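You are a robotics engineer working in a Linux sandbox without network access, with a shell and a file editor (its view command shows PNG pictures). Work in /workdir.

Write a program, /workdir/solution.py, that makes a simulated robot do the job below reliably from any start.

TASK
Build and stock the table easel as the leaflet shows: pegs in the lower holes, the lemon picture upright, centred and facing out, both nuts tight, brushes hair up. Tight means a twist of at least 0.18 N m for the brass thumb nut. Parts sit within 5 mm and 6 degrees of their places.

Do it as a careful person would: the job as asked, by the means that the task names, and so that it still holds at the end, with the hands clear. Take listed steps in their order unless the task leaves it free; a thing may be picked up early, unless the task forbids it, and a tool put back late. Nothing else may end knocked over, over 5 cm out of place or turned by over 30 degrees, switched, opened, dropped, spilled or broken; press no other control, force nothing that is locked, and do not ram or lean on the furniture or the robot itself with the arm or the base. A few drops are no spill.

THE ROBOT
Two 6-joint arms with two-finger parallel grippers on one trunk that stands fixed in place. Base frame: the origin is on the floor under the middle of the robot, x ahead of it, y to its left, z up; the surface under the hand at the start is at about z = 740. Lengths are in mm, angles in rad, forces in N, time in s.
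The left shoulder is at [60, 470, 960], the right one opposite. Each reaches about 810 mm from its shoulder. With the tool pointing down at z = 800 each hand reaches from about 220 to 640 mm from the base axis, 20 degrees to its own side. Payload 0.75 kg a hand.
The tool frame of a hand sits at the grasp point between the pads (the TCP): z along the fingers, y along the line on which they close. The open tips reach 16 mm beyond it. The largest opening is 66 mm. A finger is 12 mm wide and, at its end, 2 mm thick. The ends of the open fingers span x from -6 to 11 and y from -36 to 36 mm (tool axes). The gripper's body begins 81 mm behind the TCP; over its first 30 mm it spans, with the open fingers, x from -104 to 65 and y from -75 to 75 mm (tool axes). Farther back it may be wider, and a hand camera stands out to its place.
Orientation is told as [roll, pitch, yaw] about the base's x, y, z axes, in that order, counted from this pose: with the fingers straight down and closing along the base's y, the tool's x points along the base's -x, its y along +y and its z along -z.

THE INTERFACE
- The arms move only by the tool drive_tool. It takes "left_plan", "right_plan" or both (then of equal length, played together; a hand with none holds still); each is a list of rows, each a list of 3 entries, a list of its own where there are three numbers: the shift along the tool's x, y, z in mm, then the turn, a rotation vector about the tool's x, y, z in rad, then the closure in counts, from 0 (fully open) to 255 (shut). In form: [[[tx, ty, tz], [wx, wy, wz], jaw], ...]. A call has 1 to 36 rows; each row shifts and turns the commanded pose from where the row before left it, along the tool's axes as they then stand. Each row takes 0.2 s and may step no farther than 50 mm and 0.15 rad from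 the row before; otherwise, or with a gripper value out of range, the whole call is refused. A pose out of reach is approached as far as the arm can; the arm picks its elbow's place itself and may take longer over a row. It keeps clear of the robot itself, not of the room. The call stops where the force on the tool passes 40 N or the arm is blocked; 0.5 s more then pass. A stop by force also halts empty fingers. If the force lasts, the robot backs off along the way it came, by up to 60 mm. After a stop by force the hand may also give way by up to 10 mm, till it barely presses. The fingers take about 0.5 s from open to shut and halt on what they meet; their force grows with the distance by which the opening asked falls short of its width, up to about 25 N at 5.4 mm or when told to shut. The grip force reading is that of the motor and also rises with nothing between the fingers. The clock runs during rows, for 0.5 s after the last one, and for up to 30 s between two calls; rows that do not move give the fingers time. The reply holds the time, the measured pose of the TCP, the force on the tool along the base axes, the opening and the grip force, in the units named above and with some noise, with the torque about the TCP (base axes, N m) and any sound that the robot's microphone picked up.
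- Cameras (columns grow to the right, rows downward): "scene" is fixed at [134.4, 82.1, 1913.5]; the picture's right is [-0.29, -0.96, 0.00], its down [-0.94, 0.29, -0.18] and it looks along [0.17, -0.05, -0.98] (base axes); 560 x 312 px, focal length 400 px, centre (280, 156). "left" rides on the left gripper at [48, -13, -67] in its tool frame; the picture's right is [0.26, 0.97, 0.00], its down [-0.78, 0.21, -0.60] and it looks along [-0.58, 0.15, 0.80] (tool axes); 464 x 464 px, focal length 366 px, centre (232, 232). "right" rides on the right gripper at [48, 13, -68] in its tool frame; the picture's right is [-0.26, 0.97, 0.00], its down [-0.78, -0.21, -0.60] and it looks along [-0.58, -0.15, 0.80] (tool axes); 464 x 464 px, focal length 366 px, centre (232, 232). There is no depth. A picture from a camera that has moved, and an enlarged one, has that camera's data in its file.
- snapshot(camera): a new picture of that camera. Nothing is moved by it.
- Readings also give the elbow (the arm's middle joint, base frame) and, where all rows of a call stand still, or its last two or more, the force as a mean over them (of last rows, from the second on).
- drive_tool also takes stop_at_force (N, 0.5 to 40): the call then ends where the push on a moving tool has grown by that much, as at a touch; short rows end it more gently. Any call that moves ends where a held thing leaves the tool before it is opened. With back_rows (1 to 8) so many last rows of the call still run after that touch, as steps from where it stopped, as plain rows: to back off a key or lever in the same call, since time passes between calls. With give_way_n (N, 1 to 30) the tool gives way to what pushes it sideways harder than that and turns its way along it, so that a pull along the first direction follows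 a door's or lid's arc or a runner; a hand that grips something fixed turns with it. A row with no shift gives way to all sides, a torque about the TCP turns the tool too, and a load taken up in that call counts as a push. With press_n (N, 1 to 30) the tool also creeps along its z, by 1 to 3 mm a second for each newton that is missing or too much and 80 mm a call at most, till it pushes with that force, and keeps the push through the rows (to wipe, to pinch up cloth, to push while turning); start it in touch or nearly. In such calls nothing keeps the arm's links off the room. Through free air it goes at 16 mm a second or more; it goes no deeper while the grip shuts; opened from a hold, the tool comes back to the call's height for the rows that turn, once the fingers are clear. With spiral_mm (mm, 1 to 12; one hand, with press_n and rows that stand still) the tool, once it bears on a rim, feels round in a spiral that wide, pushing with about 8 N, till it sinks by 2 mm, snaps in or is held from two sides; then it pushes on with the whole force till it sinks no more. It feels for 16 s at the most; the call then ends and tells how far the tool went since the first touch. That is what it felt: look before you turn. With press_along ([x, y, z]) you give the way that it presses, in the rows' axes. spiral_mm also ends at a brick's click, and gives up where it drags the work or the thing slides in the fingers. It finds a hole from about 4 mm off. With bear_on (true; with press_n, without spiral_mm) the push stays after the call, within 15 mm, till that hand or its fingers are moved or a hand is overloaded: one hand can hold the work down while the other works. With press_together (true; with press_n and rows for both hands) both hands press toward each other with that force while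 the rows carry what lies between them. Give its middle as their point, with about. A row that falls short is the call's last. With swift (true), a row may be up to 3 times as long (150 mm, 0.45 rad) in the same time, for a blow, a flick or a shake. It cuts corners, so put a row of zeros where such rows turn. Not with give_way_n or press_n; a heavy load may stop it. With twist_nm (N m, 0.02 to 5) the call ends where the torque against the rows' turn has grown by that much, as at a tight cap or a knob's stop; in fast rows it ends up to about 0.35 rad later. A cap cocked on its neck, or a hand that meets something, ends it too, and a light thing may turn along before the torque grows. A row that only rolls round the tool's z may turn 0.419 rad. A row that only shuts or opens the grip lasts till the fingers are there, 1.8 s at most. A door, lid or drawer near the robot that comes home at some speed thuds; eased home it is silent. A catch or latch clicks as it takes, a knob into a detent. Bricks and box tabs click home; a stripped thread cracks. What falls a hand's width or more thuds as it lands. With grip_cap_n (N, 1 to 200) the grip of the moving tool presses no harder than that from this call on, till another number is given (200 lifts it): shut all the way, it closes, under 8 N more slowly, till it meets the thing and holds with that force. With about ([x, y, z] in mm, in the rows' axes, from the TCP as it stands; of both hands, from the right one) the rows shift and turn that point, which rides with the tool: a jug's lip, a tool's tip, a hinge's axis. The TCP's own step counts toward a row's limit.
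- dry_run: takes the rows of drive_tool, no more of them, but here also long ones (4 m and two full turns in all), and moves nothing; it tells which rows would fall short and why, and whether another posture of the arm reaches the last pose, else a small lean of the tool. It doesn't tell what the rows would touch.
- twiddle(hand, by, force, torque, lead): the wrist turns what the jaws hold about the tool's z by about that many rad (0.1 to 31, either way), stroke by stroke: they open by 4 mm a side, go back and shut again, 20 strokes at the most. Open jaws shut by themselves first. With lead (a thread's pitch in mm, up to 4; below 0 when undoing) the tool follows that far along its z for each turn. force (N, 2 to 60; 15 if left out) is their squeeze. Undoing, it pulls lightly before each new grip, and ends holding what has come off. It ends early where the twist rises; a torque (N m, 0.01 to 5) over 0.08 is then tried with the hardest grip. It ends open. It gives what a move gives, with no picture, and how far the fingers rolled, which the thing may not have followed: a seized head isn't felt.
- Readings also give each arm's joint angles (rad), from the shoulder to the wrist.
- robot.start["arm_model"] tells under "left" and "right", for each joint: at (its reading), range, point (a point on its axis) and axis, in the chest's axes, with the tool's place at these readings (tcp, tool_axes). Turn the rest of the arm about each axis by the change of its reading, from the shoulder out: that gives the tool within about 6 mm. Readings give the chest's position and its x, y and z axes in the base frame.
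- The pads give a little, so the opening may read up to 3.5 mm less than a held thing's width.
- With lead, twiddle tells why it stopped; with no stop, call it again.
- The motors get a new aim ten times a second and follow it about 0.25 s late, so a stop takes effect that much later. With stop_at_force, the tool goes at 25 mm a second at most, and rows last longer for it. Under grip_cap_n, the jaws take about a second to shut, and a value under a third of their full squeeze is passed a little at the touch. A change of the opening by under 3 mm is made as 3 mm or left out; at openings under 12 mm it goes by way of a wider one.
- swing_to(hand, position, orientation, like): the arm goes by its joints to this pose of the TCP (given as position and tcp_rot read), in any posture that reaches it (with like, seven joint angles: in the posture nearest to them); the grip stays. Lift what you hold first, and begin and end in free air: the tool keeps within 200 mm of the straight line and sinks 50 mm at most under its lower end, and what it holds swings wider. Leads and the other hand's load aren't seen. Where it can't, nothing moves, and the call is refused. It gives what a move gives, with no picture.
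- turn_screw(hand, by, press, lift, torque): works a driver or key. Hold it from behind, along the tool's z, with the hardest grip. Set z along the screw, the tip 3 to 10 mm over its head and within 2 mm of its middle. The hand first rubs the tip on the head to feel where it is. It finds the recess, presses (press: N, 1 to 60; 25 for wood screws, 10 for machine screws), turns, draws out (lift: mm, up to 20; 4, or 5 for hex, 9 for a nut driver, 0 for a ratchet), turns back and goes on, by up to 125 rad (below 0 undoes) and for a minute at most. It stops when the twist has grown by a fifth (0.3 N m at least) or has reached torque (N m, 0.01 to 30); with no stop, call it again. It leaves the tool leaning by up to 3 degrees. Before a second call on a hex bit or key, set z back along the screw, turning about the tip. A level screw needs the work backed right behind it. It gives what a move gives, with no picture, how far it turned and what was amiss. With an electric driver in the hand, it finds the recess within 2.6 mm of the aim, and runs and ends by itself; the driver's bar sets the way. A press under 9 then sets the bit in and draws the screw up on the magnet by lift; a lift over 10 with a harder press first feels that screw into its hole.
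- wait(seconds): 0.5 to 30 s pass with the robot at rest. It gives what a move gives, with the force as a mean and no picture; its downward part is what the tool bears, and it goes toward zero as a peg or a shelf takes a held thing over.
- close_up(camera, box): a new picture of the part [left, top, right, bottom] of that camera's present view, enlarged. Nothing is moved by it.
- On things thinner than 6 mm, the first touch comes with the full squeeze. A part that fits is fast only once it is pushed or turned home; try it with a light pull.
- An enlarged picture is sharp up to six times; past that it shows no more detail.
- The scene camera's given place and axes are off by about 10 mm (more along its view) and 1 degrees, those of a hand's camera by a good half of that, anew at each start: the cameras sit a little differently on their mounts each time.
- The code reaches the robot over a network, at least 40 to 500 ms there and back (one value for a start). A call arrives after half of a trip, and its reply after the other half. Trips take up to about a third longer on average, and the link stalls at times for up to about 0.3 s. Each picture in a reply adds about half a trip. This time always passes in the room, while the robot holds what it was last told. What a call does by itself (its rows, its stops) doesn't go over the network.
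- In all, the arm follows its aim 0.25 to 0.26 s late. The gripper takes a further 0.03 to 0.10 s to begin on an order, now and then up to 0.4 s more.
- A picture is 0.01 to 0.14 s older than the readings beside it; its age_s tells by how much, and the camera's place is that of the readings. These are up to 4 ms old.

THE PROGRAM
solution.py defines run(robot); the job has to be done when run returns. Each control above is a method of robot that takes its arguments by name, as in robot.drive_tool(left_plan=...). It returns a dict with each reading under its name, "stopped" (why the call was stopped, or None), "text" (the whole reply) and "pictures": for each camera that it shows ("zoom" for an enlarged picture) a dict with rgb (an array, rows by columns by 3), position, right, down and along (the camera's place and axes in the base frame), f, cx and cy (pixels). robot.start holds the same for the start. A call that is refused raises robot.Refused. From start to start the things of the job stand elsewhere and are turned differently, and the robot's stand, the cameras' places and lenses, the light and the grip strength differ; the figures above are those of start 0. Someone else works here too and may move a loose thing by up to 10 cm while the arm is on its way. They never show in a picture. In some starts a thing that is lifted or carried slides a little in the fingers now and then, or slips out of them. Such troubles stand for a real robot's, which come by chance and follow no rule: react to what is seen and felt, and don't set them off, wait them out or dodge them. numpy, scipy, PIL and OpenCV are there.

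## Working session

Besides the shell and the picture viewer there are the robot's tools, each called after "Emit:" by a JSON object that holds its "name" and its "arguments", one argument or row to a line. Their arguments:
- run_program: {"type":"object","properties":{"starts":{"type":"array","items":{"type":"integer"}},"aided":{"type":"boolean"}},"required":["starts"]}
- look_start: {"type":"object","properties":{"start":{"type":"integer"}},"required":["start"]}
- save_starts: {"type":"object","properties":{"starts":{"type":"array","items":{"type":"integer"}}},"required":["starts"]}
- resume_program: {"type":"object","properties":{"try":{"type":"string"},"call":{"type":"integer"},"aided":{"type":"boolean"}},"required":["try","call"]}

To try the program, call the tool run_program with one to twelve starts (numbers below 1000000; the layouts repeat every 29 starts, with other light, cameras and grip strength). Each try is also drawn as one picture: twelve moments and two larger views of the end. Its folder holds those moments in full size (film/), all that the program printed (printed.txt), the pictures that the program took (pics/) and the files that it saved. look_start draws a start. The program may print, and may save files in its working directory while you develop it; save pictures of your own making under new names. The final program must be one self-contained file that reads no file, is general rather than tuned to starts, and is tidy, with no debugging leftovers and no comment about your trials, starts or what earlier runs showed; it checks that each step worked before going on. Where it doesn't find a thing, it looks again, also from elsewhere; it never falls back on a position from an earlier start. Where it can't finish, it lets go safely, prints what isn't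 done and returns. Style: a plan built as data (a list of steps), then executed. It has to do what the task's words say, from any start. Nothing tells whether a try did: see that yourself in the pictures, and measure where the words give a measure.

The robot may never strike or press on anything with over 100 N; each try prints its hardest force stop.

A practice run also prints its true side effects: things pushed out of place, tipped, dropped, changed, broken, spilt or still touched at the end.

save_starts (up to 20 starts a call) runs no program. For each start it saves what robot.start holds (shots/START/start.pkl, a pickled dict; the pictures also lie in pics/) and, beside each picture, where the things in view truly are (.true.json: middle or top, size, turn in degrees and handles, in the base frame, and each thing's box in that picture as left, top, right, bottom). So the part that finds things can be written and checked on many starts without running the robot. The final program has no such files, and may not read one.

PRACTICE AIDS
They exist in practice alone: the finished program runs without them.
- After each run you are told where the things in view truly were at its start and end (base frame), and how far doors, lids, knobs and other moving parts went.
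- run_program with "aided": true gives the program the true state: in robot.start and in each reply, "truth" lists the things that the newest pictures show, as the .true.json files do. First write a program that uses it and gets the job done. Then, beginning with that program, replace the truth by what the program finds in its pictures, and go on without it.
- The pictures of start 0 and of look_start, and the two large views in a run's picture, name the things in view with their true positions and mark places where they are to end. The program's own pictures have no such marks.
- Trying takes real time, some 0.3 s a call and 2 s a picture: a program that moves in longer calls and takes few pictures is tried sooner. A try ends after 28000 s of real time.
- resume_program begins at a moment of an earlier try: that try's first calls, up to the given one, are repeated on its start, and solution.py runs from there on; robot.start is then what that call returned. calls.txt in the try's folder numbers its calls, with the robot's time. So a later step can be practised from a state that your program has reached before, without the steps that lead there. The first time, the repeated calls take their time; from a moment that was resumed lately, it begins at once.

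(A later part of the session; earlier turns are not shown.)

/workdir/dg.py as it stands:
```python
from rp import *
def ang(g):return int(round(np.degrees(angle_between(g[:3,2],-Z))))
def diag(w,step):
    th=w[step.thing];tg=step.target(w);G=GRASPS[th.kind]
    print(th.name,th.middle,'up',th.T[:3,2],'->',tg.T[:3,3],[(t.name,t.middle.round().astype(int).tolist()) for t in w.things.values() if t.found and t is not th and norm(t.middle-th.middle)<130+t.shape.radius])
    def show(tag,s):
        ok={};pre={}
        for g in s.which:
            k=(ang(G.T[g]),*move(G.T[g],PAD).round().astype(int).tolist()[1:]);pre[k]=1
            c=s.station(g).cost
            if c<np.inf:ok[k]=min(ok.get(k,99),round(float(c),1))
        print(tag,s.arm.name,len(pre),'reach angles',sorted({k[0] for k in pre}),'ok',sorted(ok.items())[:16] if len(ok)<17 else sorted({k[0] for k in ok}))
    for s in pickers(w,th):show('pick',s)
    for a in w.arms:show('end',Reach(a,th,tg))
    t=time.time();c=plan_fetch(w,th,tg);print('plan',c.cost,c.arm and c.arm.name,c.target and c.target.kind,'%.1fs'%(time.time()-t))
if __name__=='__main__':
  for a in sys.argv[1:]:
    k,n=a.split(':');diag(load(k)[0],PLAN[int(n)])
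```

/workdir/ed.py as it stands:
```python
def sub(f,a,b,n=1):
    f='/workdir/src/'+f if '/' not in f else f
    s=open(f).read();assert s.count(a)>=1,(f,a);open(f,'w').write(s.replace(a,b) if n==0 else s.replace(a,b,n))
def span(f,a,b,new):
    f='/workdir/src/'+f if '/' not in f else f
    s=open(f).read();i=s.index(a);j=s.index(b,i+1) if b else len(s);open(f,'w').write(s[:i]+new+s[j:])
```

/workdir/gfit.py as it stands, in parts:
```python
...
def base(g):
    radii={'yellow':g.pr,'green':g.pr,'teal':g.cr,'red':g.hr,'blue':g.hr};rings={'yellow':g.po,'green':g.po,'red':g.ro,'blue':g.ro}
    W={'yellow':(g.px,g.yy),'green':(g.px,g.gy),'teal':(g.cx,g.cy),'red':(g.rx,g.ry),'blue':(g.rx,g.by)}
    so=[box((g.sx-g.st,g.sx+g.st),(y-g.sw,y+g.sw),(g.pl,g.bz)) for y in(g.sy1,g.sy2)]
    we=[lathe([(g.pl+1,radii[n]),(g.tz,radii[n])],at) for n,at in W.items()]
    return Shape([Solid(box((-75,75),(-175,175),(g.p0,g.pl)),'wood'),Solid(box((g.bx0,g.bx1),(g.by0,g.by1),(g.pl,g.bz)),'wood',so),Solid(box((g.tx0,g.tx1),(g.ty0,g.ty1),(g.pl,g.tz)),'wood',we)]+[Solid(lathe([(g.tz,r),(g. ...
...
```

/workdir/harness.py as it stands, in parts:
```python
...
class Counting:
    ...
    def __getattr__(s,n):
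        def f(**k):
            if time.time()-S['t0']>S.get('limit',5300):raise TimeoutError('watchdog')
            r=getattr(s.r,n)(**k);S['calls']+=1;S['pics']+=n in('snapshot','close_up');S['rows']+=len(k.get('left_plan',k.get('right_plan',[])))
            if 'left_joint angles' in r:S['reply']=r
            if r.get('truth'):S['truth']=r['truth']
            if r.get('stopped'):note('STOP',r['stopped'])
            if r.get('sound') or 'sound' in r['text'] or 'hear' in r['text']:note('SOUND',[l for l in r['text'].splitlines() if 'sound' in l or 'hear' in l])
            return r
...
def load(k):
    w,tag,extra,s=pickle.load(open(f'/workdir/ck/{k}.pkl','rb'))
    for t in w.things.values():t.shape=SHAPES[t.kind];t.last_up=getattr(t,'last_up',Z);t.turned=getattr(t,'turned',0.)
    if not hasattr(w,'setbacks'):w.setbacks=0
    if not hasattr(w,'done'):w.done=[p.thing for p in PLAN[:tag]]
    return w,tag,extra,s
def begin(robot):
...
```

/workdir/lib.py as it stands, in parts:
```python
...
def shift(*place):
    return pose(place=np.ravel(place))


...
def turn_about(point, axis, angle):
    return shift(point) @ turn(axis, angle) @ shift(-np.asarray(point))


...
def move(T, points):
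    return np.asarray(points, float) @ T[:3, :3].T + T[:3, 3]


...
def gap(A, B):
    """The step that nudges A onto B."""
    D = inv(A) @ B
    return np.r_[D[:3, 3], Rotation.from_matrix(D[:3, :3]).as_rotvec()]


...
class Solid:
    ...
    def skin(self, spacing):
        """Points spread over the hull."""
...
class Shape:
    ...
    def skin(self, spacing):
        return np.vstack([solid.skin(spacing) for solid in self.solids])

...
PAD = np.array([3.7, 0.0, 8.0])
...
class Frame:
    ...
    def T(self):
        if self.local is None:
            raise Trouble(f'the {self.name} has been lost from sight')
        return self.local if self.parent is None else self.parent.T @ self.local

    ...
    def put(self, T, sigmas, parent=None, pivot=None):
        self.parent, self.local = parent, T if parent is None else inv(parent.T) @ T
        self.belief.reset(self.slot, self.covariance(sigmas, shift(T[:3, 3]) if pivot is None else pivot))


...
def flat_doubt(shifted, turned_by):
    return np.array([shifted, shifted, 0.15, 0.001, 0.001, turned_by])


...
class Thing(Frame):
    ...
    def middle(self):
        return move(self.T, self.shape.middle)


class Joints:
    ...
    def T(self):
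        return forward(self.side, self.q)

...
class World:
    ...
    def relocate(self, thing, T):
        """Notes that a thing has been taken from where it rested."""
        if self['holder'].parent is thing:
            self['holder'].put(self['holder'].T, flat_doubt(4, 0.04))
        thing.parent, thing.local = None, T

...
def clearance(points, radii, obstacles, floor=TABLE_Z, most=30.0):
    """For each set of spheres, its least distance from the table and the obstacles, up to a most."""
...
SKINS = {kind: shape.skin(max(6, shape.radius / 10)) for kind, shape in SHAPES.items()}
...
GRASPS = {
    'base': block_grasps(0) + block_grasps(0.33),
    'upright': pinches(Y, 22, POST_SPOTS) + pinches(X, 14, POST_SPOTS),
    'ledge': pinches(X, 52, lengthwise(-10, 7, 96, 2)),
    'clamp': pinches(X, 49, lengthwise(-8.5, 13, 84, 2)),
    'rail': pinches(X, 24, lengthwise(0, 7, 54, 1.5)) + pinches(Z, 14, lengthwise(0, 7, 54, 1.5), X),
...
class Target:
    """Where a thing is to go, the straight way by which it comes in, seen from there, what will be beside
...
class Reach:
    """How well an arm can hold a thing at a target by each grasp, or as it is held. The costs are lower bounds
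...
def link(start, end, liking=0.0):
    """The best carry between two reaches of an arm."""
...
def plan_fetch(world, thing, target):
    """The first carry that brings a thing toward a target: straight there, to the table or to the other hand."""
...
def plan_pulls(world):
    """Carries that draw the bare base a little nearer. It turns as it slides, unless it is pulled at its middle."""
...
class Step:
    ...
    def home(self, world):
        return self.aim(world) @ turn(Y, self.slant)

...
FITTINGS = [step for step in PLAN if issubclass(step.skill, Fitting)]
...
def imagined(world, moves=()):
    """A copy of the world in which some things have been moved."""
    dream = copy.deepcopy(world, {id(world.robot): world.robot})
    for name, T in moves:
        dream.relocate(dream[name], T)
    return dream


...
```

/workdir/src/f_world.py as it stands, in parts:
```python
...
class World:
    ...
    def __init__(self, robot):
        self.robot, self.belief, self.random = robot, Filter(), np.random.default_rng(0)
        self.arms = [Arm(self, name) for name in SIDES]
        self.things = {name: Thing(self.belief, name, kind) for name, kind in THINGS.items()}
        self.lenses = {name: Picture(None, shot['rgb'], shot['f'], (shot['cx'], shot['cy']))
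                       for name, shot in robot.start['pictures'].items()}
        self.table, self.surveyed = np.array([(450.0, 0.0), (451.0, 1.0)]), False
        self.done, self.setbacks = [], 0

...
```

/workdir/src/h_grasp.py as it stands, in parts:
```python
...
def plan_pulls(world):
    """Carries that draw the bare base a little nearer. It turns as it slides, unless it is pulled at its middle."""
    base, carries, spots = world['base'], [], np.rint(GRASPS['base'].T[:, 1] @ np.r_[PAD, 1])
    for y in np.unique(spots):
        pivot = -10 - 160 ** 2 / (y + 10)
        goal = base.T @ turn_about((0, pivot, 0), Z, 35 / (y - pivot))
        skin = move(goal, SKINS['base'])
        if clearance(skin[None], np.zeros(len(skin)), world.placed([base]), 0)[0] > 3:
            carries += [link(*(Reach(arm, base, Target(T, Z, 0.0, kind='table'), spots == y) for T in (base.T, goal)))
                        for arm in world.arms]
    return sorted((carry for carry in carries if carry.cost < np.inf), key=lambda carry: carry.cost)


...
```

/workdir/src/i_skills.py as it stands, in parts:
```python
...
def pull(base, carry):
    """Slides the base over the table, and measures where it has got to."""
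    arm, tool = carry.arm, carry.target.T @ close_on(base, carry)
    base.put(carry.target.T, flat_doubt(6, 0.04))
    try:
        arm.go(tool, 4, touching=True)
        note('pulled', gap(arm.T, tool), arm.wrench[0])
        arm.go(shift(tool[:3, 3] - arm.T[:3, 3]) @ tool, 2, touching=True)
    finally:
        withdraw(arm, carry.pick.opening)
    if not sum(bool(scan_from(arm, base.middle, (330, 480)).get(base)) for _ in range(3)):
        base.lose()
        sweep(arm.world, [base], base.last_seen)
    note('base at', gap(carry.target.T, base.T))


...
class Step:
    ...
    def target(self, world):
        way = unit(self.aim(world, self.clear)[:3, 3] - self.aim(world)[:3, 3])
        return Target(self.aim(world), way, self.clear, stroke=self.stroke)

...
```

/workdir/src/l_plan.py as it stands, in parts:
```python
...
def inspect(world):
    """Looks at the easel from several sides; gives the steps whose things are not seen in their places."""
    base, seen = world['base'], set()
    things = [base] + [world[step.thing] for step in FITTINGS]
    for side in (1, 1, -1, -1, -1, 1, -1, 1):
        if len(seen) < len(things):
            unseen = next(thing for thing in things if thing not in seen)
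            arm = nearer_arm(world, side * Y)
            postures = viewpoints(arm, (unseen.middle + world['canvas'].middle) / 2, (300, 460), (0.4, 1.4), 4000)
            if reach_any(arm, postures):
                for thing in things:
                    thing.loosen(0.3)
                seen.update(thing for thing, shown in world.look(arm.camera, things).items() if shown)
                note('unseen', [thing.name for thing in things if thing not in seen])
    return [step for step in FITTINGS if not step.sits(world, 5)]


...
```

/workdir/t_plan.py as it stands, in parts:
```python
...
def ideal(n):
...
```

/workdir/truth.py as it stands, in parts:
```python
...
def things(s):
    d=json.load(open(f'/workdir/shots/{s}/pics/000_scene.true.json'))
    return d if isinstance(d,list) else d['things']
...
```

```bash
cd /workdir; cat src/g_find.py
```

```text
# ---------------------------------------------------------------- finding things

TABLE_HUES = np.array([-0.1, 0.21])
COMPASS = np.array([np.cos(np.arange(16) * np.pi / 8), np.sin(np.arange(16) * np.pi / 8)])
LEAST_IN_SIGHT = {'base': 0.5, 'leaflet': 0.3, 'canvas': 0.6, 'rack': 0.6}
CONVINCING = {'ledge': 0.72, 'upright': 0.77, 'rail': 0.72, 'clamp': 0.72, 'canvas': 0.62}
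STANDS = {'canvas': 'holder', 'red brush': 'rack', 'blue brush': 'rack'}


def likeness(picture):
    """How much each pixel looks like each colour, taking the table's green as the measure."""
    rgb = cv2.GaussianBlur(picture.rgb, (0, 0), 0.7)
    tones, glare = tone(rgb), np.clip((rgb.max(-1) - np.float32(215)) / 30, 0, 1)[..., None]
    few, table = tones[::4, ::4].reshape(-1, 3), np.r_[2.8, TABLE_HUES]
    for width in (0.12, 0.08, 0.05):
        green = few[(norm(few[:, 1:] - table[1:]) < width) & (few[:, 0] > 2.3)]
        table = np.median(green, 0) if len(green) > 60 else table
    apart = []
    for mean, spread in zip(TONES, TONE_SPREADS):
        off = (tones - np.float32(table) - mean) / spread
        paled = np.where(off * np.sign(mean) * (-1, 1, 1) < 0, 1 - 0.6 * glare, 1) if mean[0] >= 0 else 1
        apart.append(np.square(off * paled).sum(-1))
    like = 1 / (1 + np.square(np.stack(apart, -1) / 7))
    like[..., :1] *= 1 - glare
    like[..., 1:] *= 1 - like[..., :1]
    return like


class Sight:
    """A picture sorted into colours, with the depth and paint of the known things that it shows."""

    def __init__(self, world, picture):
        self.world, self.picture, self.like = world, picture, likeness(picture)

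    def widen_table(self):
        """Takes the green that shows into the table's known extent."""
        v, u = np.nonzero(cv2.erode(self.like[..., 0], np.ones((9, 9)))[::4, ::4] > 0.5)
        C = self.picture.camera.T
        rays = self.picture.rays(4.0 * np.c_[u, v]) @ C[:3, :3].T
        rays = rays[rays[:, 2] < -0.45]
        if len(rays) > 300:
            low, high = np.percentile(C[:2, 3] + rays[:, :2] * (TABLE_Z - C[2, 3]) / rays[:, 2:], (0.5, 99.5), axis=0)
            self.world.table = np.array([np.minimum(low, self.world.table[0]), np.maximum(high, self.world.table[1])])

    def leave_out(self, thing):
        with_it = [other for other in self.world.things.values() if other is thing or other.parent is thing]
        self.C, self.others = self.picture.camera.T, self.world.backdrop(with_it)
        grid = np.moveaxis(np.mgrid[:self.picture.size[1] + 1:3, :self.picture.size[0] + 1:3][::-1], 0, -1)
        self.rays = self.picture.rays(grid.reshape(-1, 2)) @ self.C[:3, :3].T
        depth, self.paint = (a.reshape(grid.shape[:2]) for a in cast(self.C[:3, 3], self.rays, self.others)[:2])
        self.depth = np.where(self.paint > 0, depth, 1e6)
        return self

    def colours(self, pixels, distance, paints):
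        """At some pixels: the likeness to some paints, to what is known to be there, and whether that hides them."""
        u, v = np.moveaxis(np.clip(np.rint(pixels), 0, self.picture.size - 1).astype(int), -1, 0)
        known, depth = self.paint[(v + 1) // 3, (u + 1) // 3], self.depth[(v + 1) // 3, (u + 1) // 3]
        hidden = ~self.picture.holds(pixels) | (depth < distance - 3) | (known == paints)
        return self.like[v, u, paints], np.maximum(self.like[v, u, 0], self.like[v, u, known]), hidden

    def shows(self, shape, T):
        """The shares of a placed shape that are in sight, and that are in sight and look like the bare table."""
        seen = move(inv(self.C) @ T, shape.middle + 0.9 * (shape.skin(shape.radius / 5) - shape.middle))
        pixels = self.picture.pixels(seen)
        hidden = self.colours(pixels, norm(seen), -1)[2]
        return (~hidden).mean(), (~hidden * self.colours(pixels, norm(seen), 0)[0]).mean()

    def seeds(self, colour, height):
        """Where things of a colour, with their middles at that height, may be."""
        like = np.zeros(self.paint.shape)
        some = cv2.dilate(self.like[..., PAINTS[colour]], np.ones((5, 5)))[::3, ::3]
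        like[:some.shape[0], :some.shape[1]] = some
        rays = self.rays[((like > 0.3) & (self.paint != PAINTS[colour])).ravel() & (self.rays[:, 2] < -0.15)]
        return (self.C[:3, 3] + rays * (height - self.C[2, 3]) / rays[:, 2:])[:, :2]


class Template:
    """A shape that rests on the table, or some way above it. A place of it is an x, a y and a heading."""

    def __init__(self, shape, up, lift=0.0):
        T = swing(up, Z) @ shift(-shape.middle)
        self.shape, self.rest = shape, shift(0, 0, TABLE_Z + lift - shape.bottom(T)) @ T
        self.middle, self.round = move(self.rest, shape.middle), not shape.symmetry and abs(up[2]) > 0.9
        self.lift = lift
        solids = [solid for solid in shape.solids if solid.colour != 'table']
        skins = [solid.middle + 0.85 * (solid.skin(shape.radius / 12) - solid.middle) for solid in solids]
        paints = np.repeat([PAINTS[solid.colour] for solid in solids], [len(skin) for skin in skins])
        paints[::2][paints[::2] == PAINTS['white']] = PAINTS['print']
        some = np.random.default_rng(0).permutation(len(paints))[:60]
        self.inside, self.paints = move(self.rest, np.vstack(skins)[some]), paints[some]
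        directions = np.vstack([DRAWS[:40, :3], box(*[(-1, 1)] * 3)])
        self.corners = move(self.rest, shape.points[np.unique((shape.points @ directions.T).argmax(0))])

    def pose(self, place):
        return shift(place[0], place[1], 0) @ turn(Z, place[2]) @ self.rest

    def scores(self, sight, places):
        """How well, from 0 to 1, its colours show within its silhouette at each place and not around it."""
        views = hinge(2, places[:, 2])
        views[:, :2, 3] = places[:, :2]
        views = inv(sight.C) @ views
        inside, corners = (points @ views[:, :3, :3].transpose(0, 2, 1) + views[:, None, :3, 3]
                           for points in (self.inside, self.corners))
        like, _, hidden = sight.colours(sight.picture.pixels(inside), norm(inside), self.paints)
        filled = np.where(hidden, 0.3, like).mean(1) * np.clip(3 * (~hidden).mean(1), 0, 1)
        distance, corners = norm(corners).min(1)[:, None], sight.picture.pixels(corners)
        margin = 1.5 + (2.5 + self.shape.radius / 60) * sight.picture.focal / distance[..., None]
        rim = np.take_along_axis(corners, (corners @ COMPASS).argmax(1)[..., None], 1) + margin * COMPASS.T
        sides = np.roll(rim, -1, 1) - rim
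        rim = np.concatenate([rim + share * sides for share in (0.15, 0.5, 0.85)], 1)
        like, usual, hidden = sight.colours(rim, distance, PAINTS[self.shape.colour])
        clear = np.where(hidden, 0.6, np.maximum(usual, 0.6 * (1 - like)))
        worst = clear.reshape(len(places), 3, -1).mean(1).min(1)
        return filled * np.average(clear, 1, np.tile(np.sqrt(norm(sides)), 3)) * (0.4 + 0.6 * np.minimum(worst / 0.6, 1))

    def refine(self, sight, places):
        """The best place near each of some places, and its score."""
        length = np.ptp(self.corners[:, :2], axis=0).max()
        for width in (1, 0.7, 0.5, 0.3, 0.2, 0.1):
            jitter = sight.world.random.normal(0, width, (len(places), 70, 3)) * (3 + length / 16, 3 + length / 16, 0.12)
            jitter[:, 0] = 0
            tried = places[:, None] + jitter * (1, 1, not self.round)
            scores = self.scores(sight, tried.reshape(-1, 3)).reshape(len(places), -1)
            places = tried[range(len(places)), scores.argmax(1)]
        return places, scores.max(1)

    def guesses(self, sight, seeds):
        """The best few places, well apart, near some seeds; with their scores."""
        if not len(seeds):
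            return []
        random, draws = sight.world.random, min(len(seeds) * (6 if self.round else 120), 9000)
        places = np.c_[random.choice(seeds, draws) + random.normal(0, 2, (draws, 2)), random.uniform(-np.pi, np.pi, draws)]
        places, scores = self.refine(sight, places[self.apart(places, self.scores(sight, places), 14)])
        return [(scores[k], self, places[k]) for k in self.apart(places, scores, 4)]

    def apart(self, places, scores, count):
        kept, left = [], scores.copy()
        while len(kept) < count and left.max() >= 0:
            kept.append(left.argmax())
            left[norm(places[:, :2] - places[kept[-1], :2]) < min(np.ptp(self.corners, axis=0).min() + 8, 40)] = -1
        return kept


def templates(thing):
    """The ways that a thing may rest: as things are laid out or, once it has been handled, on any side."""
    shape = CANVAS_IN_HOLDER if thing.kind == 'canvas' and not thing.handled else thing.shape
    ways = [Template(shape, X if thing.kind == 'upright' else Z, 4 * thing.kind.endswith('brush'))]
    if thing.handled:
        ups = [Z, X, -Z, Y, -X, -Y][:2 if thing.kind == 'rail' else {0: 3, 2: 4, 1: 6}[shape.symmetry]]
        ups = [shape.settled(up) for up in ups if np.ptp(shape.points @ up) < 60]
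        lifts = (0, PLATE_Z) if shape.radius < 40 else (0,)
        return ways * (thing.kind == 'canvas' or thing.kind.endswith('brush')) + [
            Template(shape, up, lift) for up in ups for lift in lifts]
    return ways + [Template(shape, X)] * (thing.kind == 'peg')


def vacant(world, thing, places, lift):
    """Whether a thing may stand at each of some places: on the table or the base, and not within another thing."""
    points = np.c_[places[:, :2], np.full(len(places), TABLE_Z + lift + 5)]
    free = ((places[:, :2] > world.table[0] + (10, -15)) & (places[:, :2] < world.table[1] + 15)).all(1)
    if lift == PLATE_Z:
        free &= SHAPES['base'].solids[0].distance(move(inv(world['base'].T), points - 12 * Z)) < 0
    for shape, T in world.placed([thing]):
        if shape is not SHAPES.get(STANDS.get(thing.kind)):
            free &= np.min([solid.distance(move(inv(T), points)) for solid in shape.solids], 0) > 3
    return free


def narrow_doubt(shape, T):
    """How far off a pose may be that was found by colours alone."""
    A, size = adjoint(shift(shape.middle)), shape.high - shape.low
    up, loose = np.abs(T[2, :3]), 2.5 if shape.colour == 'white' else 1
    return A @ np.diag(np.square(np.r_[3 + (1 - up) * (size / 22 + loose), 0.02 + 0.02 * loose * up])) @ A.T


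def examine(sight, thing, template, place):
    """The way round, if there is a clear one, in which a guess fits the picture's edges."""
    ways, places = [], np.array([place, place + (0, 0, np.pi)][:1 if template.round else 2])
    if thing.kind in ('canvas', 'leaflet') and not thing.handled:
        places = places[np.cos(places[:, 2]) > 0]
    for place, score in zip(*template.refine(sight, places)):
        T = template.pose(place)
        if score < 0.2 or sight.shows(thing.shape, T)[0] < LEAST_IN_SIGHT.get(thing.kind, 0.8):
            continue
        found = fit(sight.picture, sight.C, template.shape, T, sight.others, narrow_doubt(thing.shape, T))
        if found and found.count >= 30 and found.quality * score ** 0.5 > 0.38:
            turned_by = Rotation.from_matrix((found.T @ inv(template.rest))[:3, :3]).as_euler('xyz')[2]
            ways.append((found.quality, score, template, [*move(found.T, template.shape.middle)[:2], turned_by]))
    ways.sort(key=lambda way: -way[0])
    undecided = len(ways) > 1 and thing.kind not in ('rail', 'rack') and ways[0][0] < ways[1][0] + 0.08
    return [way for way in ways[:1] if way[0] > CONVINCING.get(thing.kind, 0.55) and not undecided]


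def find(sight, thing):
    """Looks in a picture for a thing on the table, by its colours and then by its edges."""
    world, guesses = sight.world, []
    sight.leave_out(thing)
    for template in templates(thing):
        seeds = sight.seeds(thing.shape.colour, template.middle[2])
        guesses += template.guesses(sight, seeds[vacant(world, thing, seeds, template.lift)])
    verdicts = [verdict for score, template, place in sorted(guesses, key=lambda guess: -guess[0])[:4 + 4 * thing.handled]
                if score > 0.2 and vacant(world, thing, place[None], template.lift)[0]
                for verdict in examine(sight, thing, template, place)]
    if not verdicts:
        return False
    merits = [quality * score ** 0.5 * (1.1 if template.rest[2, :3] @ thing.last_up > 0.9 else 1)
              for quality, score, template, _ in verdicts]
    *_, template, place = verdicts[np.argmax(merits)]
    T, tilt = template.pose(place), 0.03 if thing.handled or thing.kind in STANDS else 0.003
    if thing.found and template.shape is thing.shape:
        T = min(T @ symmetries(thing.shape, 72), key=lambda alike: norm(gap(alike, thing.T)[3:]))
    thing.put(T, [40, 40, 2 if thing.handled else 0.2, tilt, tilt, 0.003 if template.round else 0.1],
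              pivot=shift(*place[:2], TABLE_Z + template.lift))
    thing.play = None
    if template.shape is CANVAS_IN_HOLDER:
        world['holder'].put(T @ shift(0, 0, -HOLDER_FLOOR), flat_doubt(1.5, 0.01), thing)
    found = world.measure(sight.picture, thing, narrow_doubt(thing.shape, T) / 9)
    if not found or found.quality < SEEN:
        thing.lose()
    return thing.found


def scan(arm):
    """Takes a picture, measures what is known, and looks for what has been moved or not yet been found."""
    world, picture = arm.world, arm.world.shoot(arm.camera)
    sight = Sight(world, picture)
    sight.widen_table()
    seen = {thing: seen[0] for thing, seen in world.study([picture], world.things.values()).items()}
    arm.views += bool(seen.get(world['base']))
    for thing in world.things.values() if arm.views >= 3 else [world['base']]:
        if thing.kind == 'holder' or thing.found and (thing.parent or seen.get(thing, None) is None):
            continue
        if thing.found:
            if seen[thing] and thing.quality > CONVINCING.get(thing.kind, 0):
                continue
            in_sight, bare = sight.leave_out(thing).shows(thing.shape, thing.T)
            note('  missed', thing.name, thing.quality, in_sight, bare) if in_sight > .5 else 0  # note
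            if in_sight < 0.5 or bare < 0.12 and (in_sight < 0.8 or not thing.shape.symmetry):
                continue
        if find(sight, thing):
            seen[thing] = True
            note('  found', thing.name, thing.middle)
        elif thing.found and bare > 0.5 * in_sight:
            thing.lose()
    return seen


def viewpoints(arm, point, distances, slants, count=1500):
    """Random postures from which an arm's camera looks at a point, so far off and so far from the vertical."""
    random = arm.world.random
    slant, bearing = random.uniform(*slants, count), random.uniform(-np.pi, np.pi, count)
    C = hinge(2, bearing) @ hinge(1, np.pi - slant) @ hinge(2, random.uniform(-np.pi, np.pi, count))
    C[:, :3, 3] = point - (C[:, :3, 2] - 0.1 * C[:, :3, 1]) * random.uniform(*distances, (count, 1))
    postures = inverse(arm.side, C @ inv(arm.camera.local))
    return postures[slack(postures) > 0.12]


def reach_any(arm, postures, margin=25.0):
    """Takes an arm to the first of some postures that is clear and can be got to."""
    obstacles, tries = arm.world.obstacles(arm), 0
    for q in postures[:60]:
        if tries < 3 and arm_clearance(arm, q[None], obstacles, laden=True)[0] >= margin:
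            try:
                legs = route(arm, q)
            except Trouble:
                tries += 1
                continue
            drive(arm, legs)
            return True
    return False


def scan_from(arm, point, distances=(380, 520), slants=(0, 0.8)):
    postures = viewpoints(arm, np.r_[point[:2], TABLE_Z + 20], distances, slants)
    postures[:4] = postures[np.argsort(np.abs(postures[:4] - arm.q).max(1))]
    return scan(arm) if reach_any(arm, postures) else {}


def nearer_arm(world, point):
    arm = world.arms[int(point[1] < 0)]
    park(world.other(arm))
    return arm


def sweep(world, wanted, around):
    """Looks at the table from many places, outward from a point, until the wanted things are found."""
    for spacing in (190, 150, 120):
        spots = np.array([(x, y) for x in np.arange(330, 780, spacing) for y in np.arange(-700, 800, spacing)], float)
        spots = np.vstack([around[:2], spots + world.random.uniform(-25, 25, spots.shape)])
        for spot in spots[np.argsort(norm(spots - around[:2]))]:
            if all(thing.found for thing in wanted):
                return
            if not world['base'].found or ((spot > world.table[0] + 30) & (spot < world.table[1] - 30)).all():
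                scan_from(nearer_arm(world, spot), spot)
        for thing in wanted:
            thing.handled |= not thing.found and thing.kind not in ('base', 'leaflet', 'holder', 'rack')
    missing = [thing.name for thing in wanted if not thing.found]
    if missing:
        raise Trouble('not found: ' + ', '.join(missing))


def find_again(world, thing):
    """Looks for a lost thing, and then makes sure from close by how it lies."""
    for _ in range(3):
        if not thing.found:
            sweep(world, [thing], thing.last_seen)
            for _ in range(2):
                if thing.found:
                    scan_from(nearer_arm(world, thing.middle), thing.middle, (240, 360), (0.3, 0.9))


def survey(world):
    """Finds the base, learns each arm's errors from views of it, and finds everything else."""
    base = world['base']
    for arm in world.arms:
        arm.anchor()
    sweep(world, [base], np.array([500.0, 60.0]))
    for arm in world.arms:
        park(world.other(arm))
        for _ in range(14):
            if arm.views < 6:
                scan_from(arm, base.middle + (0, 20 * arm.side * arm.views, 0), (330, 480), (0, 1))
        if arm.views < 4:
            raise Trouble(f'the {arm.name} camera does not see the base')
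    for arm in world.arms[::-1]:
        for spot in ((-80, 380), (120, 380), (-120, 150)):
            if not all(thing.found for thing in world.things.values()):
                park(world.other(arm))
                scan_from(arm, base.T[:2, 3] + np.multiply(spot, (1, arm.side)))
    sweep(world, list(world.things.values()), base.middle)
    world.surveyed, base.play = True, base.covariance(flat_doubt(6, 0.03), base.T)
```

```bash
cd /workdir; python3 - <<'E'
from ed import *
sub('h_grasp.py',"turn_about((0, pivot, 0), Z, 35 / (y - pivot))","turn_about((0, pivot, 0), Z, -38 / pivot)")
sub('h_grasp.py',"    for y in np.unique(spots):","    for y in () if world.pulled else np.unique(spots):")
sub('h_grasp.py',"Carries that draw the bare base a little nearer. It turns as it slides, unless it is pulled at its middle.","Carries that draw the bare base a little nearer, once. It turns as it slides, unless it is pulled at its middle.")
sub('f_world.py',"self.done, self.setbacks = [], 0","self.done, self.setbacks, self.pulled = [], 0, False")
sub('i_skills.py',"""    base.put(carry.target.T, flat_doubt(6, 0.04))
""","""    base.put(carry.target.T, flat_doubt(6, 0.04))
    arm.world.pulled = True
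""")
sub('/workdir/harness.py',"    if not hasattr(w,'setbacks'):w.setbacks=0\n","    if not hasattr(w,'setbacks'):w.setbacks=0\n    if not hasattr(w,'pulled'):w.pulled=False\n")
E
python3 build.py; (OMP_NUM_THREADS=1 timeout 900 python3 mock.py 16 > v/m2.txt 2>&1 &) ; OMP_NUM_THREADS=1 timeout 570 python3 mock.py 15; grep -n "blocked\|twins\|take" v/mock15.log | head -20; cat v/m2.txt
```

```text
1:c0 p0 blocked [ledge rail nut 1]
2:c0 p0 twins upright 1 (5.28 1.20 5.51 1.21)
3:c0 p0 twins peg 1 (4.51 13.19 1.78 1.35)
4:c0 p0 twins nut 1 (50.00 3.87 50.00 7.87)
6:c0 p0 take upright 1 left 5.28 lean 0 open 40.00 pad (-3.00 -0.00 190.00) along (1.00 0.00 0.00) fitted
25:c0 p0 take upright 2 left 1.00 lean 0 open 50.00 pad (-3.00 -0.00 130.00) along (1.00 -0.00 -0.00) fitted
44:c0 p0 take peg 1 right 4.61 lean 0 open 42.00 pad (-0.00 0.00 34.00) along (-0.66 -0.46 -0.59) fitted
61:c0 p0 take peg 2 left 1.35 lean 0 open 42.00 pad (3.97 0.52 34.00) along (-0.59 -0.05 -0.81) fitted
88:c0 p0 take canvas right 9.78 lean 0.00 open 44.00 pad (-0.00 0.00 114.00) along (-0.00 0.77 -0.64) aloft
95:c0 p0 take canvas left 3.63 lean 0 open 44.00 pad (-0.00 75.00 114.00) along (-0.00 -0.94 -0.34) fitted
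120:c0 p0 take clamp right 12.38 lean 0 open 66.00 pad (-8.50 0.00 13.00) along (0.00 0.00 -1.00) aloft
127:c0 p0 take clamp left 6.11 lean 0 open 66.00 pad (-8.50 70.00 13.00) along (-0.00 -0.98 0.17) fitted
146:c0 p0 take rail left 1.35 lean 0 open 52.00 pad (-0.00 0.00 10.00) along (0.00 0.00 -1.00) table
164:c0 p0 take nut 1 right 0.12 lean 0 open 53.50 pad (0.00 -0.00 13.00) along (-0.23 -0.33 -0.91) table
172:c0 p0 take nut 1 left 0.77 lean 0 open 53.50 pad (-0.00 0.00 13.00) along (-0.65 0.17 -0.74) table
180:c0 p0 take nut 1 left 0.00 lean 0 open 53.50 pad (-0.00 -0.00 13.00) along (-0.00 0.00 -1.00) table
188:c0 p0 take nut 1 left 0.28 lean 0 open 53.50 pad (0.00 -0.00 13.00) along (-0.13 -0.48 -0.87) table
196:c0 p0 take nut 1 right 0.01 lean 0 open 53.50 pad (0.00 -0.00 13.00) along (0.21 0.02 -0.98) table
204:c0 p0 take nut 1 right 4.34 lean 0 open 53.50 pad (0.00 -0.00 13.00) along (0.35 0.20 -0.91) table
212:c0 p0 take nut 1 left 0.32 lean 0 open 53.50 pad (0.00 -0.00 13.00) along (0.17 -0.47 -0.87) table
16|[476.01 200.86]|room L2>PULLl0.1[-37.99   0.86   0.     0.     0.    -0.05]L3> 164s|upr L1|upr L2|peg L12>L1|peg L2|led L10|can R9/0.35^L0|can l31|cla L1|rai L3|nut L1|nut L2.0|nut R5>L1|nut L2.0|peg l9|peg l31|can l35|gre L1|yel R2|cup L1|red R1|blu R0|peg |peg |end |cpu|202|rows|7496|648|415
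```

```bash
cd /workdir; cat > t_m.py <<'E'
from dg import *
import t_plan,t_j,time
lib.note=lambda *a:None
w=t_plan.ideal(15);w['peg 2'].put(shift(420,-300,740),flat_doubt(.5,.01))
base=w['base'];spots=np.rint(GRASPS['base'].T[:, 1] @ np.r_[PAD, 1])
for y in np.unique(spots):
    pivot=-10-160**2/(y+10);goal=base.T@turn_about((0,pivot,0),Z,-38/pivot);skin=move(goal,SKINS['base'])
    print(y,gap(base.T,goal),{t.name:round(float(c),1) for t in w.things.values() if t.found and t is not base and (c:=clearance(skin[None],np.zeros(len(skin)),[(t.shape,t.T)],0)[0])<20},
      [round(float(link(*(Reach(arm, base, Target(T, Z, 0.0, kind='table'), spots == y) for T in (base.T, goal))).cost),1) for arm in w.arms])
E
OMP_NUM_THREADS=1 timeout 500 python3 t_m.py | cut -c1-260
```

```text
-40.0 [-37.99   0.86   0.     0.     0.    -0.05] {} [inf, inf]
20.0 [-37.99  -0.84   0.     0.     0.     0.04] {} [inf, inf]
80.0 [-37.89  -2.45   0.     0.     0.     0.13] {} [2.6, inf]
140.0 [-37.72  -3.98   0.     0.     0.     0.21] {'clamp': 18.8} [1.8, inf]
```

```bash
cd /workdir; cat > t_m.py <<'E'
from dg import *
import t_plan,t_j,time
lib.note=lambda *a:None
w=t_plan.ideal(15);w['peg 2'].put(shift(420,-300,740),flat_doubt(.5,.01))
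c=plan_pulls(w)[int(sys.argv[1])]
d=imagined(w,[('base',c.target.T)]);print(gap(w['base'].T,c.target.T))
for step in FITTINGS:
    t0=time.time();cost=plan_fetch(d, d[step.thing], step.target(d)).cost;print(step.thing,round(cost,1),round(time.time()-t0),end='|',flush=True)
    if cost>39:diag(d,step)
    d.relocate(d[step.thing],step.home(d))
E
(OMP_NUM_THREADS=1 timeout 200 python3 t_m.py 1 > v/m1.txt 2>&1 &); OMP_NUM_THREADS=1 timeout 200 python3 t_m.py 0| cut -c1-360; sleep 3; echo; cut -c1-360 v/m1.txt
```

```text
[-37.72  -3.98   0.     0.     0.     0.21]
upright 1 6.7 0|upright 2 1.0 0|peg 1 1.0 0|peg 2 16.2 3|ledge 6.5 1|canvas 9.5 1|clamp 7.7 1|rail 8.3 5|nut 1 6.8 0|nut 2 7.0 1|green pot 1.7 0|yellow pot 2.1 0|cup 1.2 0|red brush 0.9 0|blue brush 0.5 0|

[-37.89  -2.45   0.     0.     0.     0.13]
upright 1 3.2 0|upright 2 1.0 0|peg 1 1.0 0|peg 2 8.8 1|ledge 10.4 1|canvas 9.6 1|clamp 7.3 1|rail 10.8 5|nut 1 6.7 1|nut 2 6.5 1|green pot 1.4 0|yellow pot 1.8 0|cup 0.9 0|red brush 0.7 0|blue brush 0.3 0|
```

```bash
cd /workdir; cat build.py; cat > solution.py <<'E'
import time
def run(robot):
    print('begin',time.time()%10000)
    robot.wait(seconds=10)
    print('end',time.time()%10000)
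E
```

```text
import glob,sys,re
def text(dev=True):
    s=''.join(open(f).read() for f in sorted(glob.glob('/workdir/src/[a-y]_*.py')))
    if dev:return s+'\n\ndef note(*a):\n    pass\n'
    return ''.join(l for l in s.splitlines(True) if not re.match(r'\s*note\(',l) and not l.rstrip().endswith('# note'))
if __name__=='__main__':
    open('/workdir/lib.py','w').write(text())
    if sys.argv[1:]==['dev']:open('/workdir/solution.py','w').write("import sys\nsys.path.insert(0,'/workdir')\nfrom dev import run\n")
    if sys.argv[1:]==['final']:open('/workdir/solution.py','w').write(text(False))
```

Emit:
{"name": "run_program", "arguments": {
  "starts": [1]
}}

```text
start 1: the program ran to its end; ended at 11 s after 1 calls; force stops 0; side effects: none; picture: runs/040_start1/film.png
truly, at the start (base frame, mm): easel upright middle [413.0, 322.0, 747.0], turned -92.0 degrees; easel upright middle [441.0, 375.0, 747.0], turned -92.0 degrees; ledge peg middle [703.0, -193.0, 763.0], turned 85.0 degrees; canvas ledge middle [402.0, 607.0, 750.0], turned 156.0 degrees; small lemon canvas middle [596.0, -269.0, 811.0], turned -87.0 degrees; canvas clamp middle [330.0, 169.0, 750.0], turned -77.0 degrees; easel head rail middle [374.0, 459.0, 747.0], turned 22.0 degrees; teal water cup middle [348.0, -261.0, 768.0], turned 147.0 degrees; little yellow pot middle [525.0, -116.0, 760.0], turned 75.0 degrees; little green pot middle [384.0, -190.0, 760.0], turned -74.0 degrees; short red brush middle [461.0, -309.0, 819.0], turned -104.0 degrees; short blue brush middle [471.0, -270.0, 819.0], turned -104.0 degrees; brass thumb nut middle [349.0, 37.0, 748.0], turned 49.0 degrees; brass thumb nut middle [403.0, -38.0, 748.0], turned 117.0 degrees; easel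 base middle [514.0, 100.0, 767.0], turned -90.0 degrees; peg holder middle [476.0, -251.0, 752.0], turned -104.0 degrees
truly, at the end (base frame, mm): easel upright middle [413.0, 322.0, 747.0], turned -92.0 degrees; easel upright middle [441.0, 375.0, 747.0], turned -92.0 degrees; ledge peg middle [703.0, -193.0, 763.0], turned 85.0 degrees; canvas ledge middle [402.0, 607.0, 750.0], turned 156.0 degrees; small lemon canvas middle [596.0, -269.0, 811.0], turned -87.0 degrees; canvas clamp middle [330.0, 169.0, 750.0], turned -77.0 degrees; easel head rail middle [374.0, 459.0, 747.0], turned 22.0 degrees; teal water cup middle [348.0, -261.0, 768.0], turned 147.0 degrees; little yellow pot middle [525.0, -116.0, 760.0], turned 75.0 degrees; little green pot middle [384.0, -190.0, 760.0], turned -74.0 degrees; short red brush middle [461.0, -309.0, 819.0], turned -104.0 degrees; short blue brush middle [471.0, -270.0, 819.0], turned -104.0 degrees; brass thumb nut middle [349.0, 37.0, 748.0], turned 49.0 degrees; brass thumb nut middle [403.0, -38.0, 748.0], turned 117.0 degrees; easel base middle [514.0, 100.0, 767.0], turned -90.0 degrees; peg holder middle [476.0, -251.0, 752.0], turned -104.0 degrees
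begin 5020.338223218918
end 5029.776518821716
```

Emit:
{"name": "run_program", "arguments": {
  "starts": [2]
}}

```text
start 2: the program ran to its end; ended at 11 s after 1 calls; force stops 0; side effects: none; picture: runs/041_start2/film.png
truly, at the start (base frame, mm): easel upright middle [429.0, 322.0, 747.0], turned -86.0 degrees; ledge peg middle [504.0, -401.0, 763.0], turned 162.0 degrees; easel upright middle [434.0, 373.0, 747.0], turned -89.0 degrees; ledge peg middle [369.0, -394.0, 763.0], turned 0.0 degrees; canvas ledge middle [454.0, 450.0, 750.0], turned 7.0 degrees; small lemon canvas middle [701.0, -142.0, 811.0], turned -54.0 degrees; canvas clamp middle [385.0, -131.0, 750.0], turned -3.0 degrees; easel head rail middle [547.0, 597.0, 747.0], turned -158.0 degrees; teal water cup middle [304.0, -241.0, 768.0], turned -91.0 degrees; little yellow pot middle [297.0, 2.0, 760.0], turned 87.0 degrees; little green pot middle [378.0, -228.0, 760.0], turned -163.0 degrees; short red brush middle [462.0, -323.0, 819.0], turned -94.0 degrees; short blue brush middle [464.0, -283.0, 819.0], turned -94.0 degrees; brass thumb nut middle [551.0, -269.0, 748.0], turned -65.0 degrees; brass thumb nut middle [719.0, -286.0, 748.0], turned 15.0 degrees; peg holder middle [466.0, -263.0, 752.0], turned -94.0 degrees
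truly, at the end (base frame, mm): easel upright middle [429.0, 322.0, 747.0], turned -86.0 degrees; ledge peg middle [504.0, -401.0, 763.0], turned 162.0 degrees; easel upright middle [434.0, 373.0, 747.0], turned -89.0 degrees; ledge peg middle [369.0, -394.0, 763.0], turned 0.0 degrees; canvas ledge middle [454.0, 450.0, 750.0], turned 7.0 degrees; small lemon canvas middle [701.0, -142.0, 811.0], turned -54.0 degrees; canvas clamp middle [385.0, -131.0, 750.0], turned -3.0 degrees; easel head rail middle [547.0, 597.0, 747.0], turned -158.0 degrees; teal water cup middle [304.0, -241.0, 768.0], turned -91.0 degrees; little yellow pot middle [297.0, 2.0, 760.0], turned 87.0 degrees; little green pot middle [378.0, -228.0, 760.0], turned -163.0 degrees; short red brush middle [462.0, -323.0, 819.0], turned -94.0 degrees; short blue brush middle [464.0, -283.0, 819.0], turned -94.0 degrees; brass thumb nut middle [551.0, -269.0, 748.0], turned -65.0 degrees; brass thumb nut middle [719.0, -286.0, 748.0], turned 15.0 degrees; peg holder middle [466.0, -263.0, 752.0], turned -94.0 degrees
begin 5080.9949860572815
end 5088.893160104752
```

```bash
cd /workdir; python3 - <<'E'
from ed import *
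sub('l_plan.py',"for side in (1, 1, -1, -1, -1, 1, -1, 1):","for side in (1, -1, -1, 1):")
sub('/workdir/harness.py',"S.get('limit',5300)","S.get('limit',6000)")
E
rm -f hook.py; python3 build.py dev; cat solution.py; cp -r src src_bak5; OMP_NUM_THREADS=1 python3 -c "import dev"; df -h /workdir | tail -1
```

```text
import sys
sys.path.insert(0,'/workdir')
from dev import run
/dev/vda        252G   12G   70G  14% /
```

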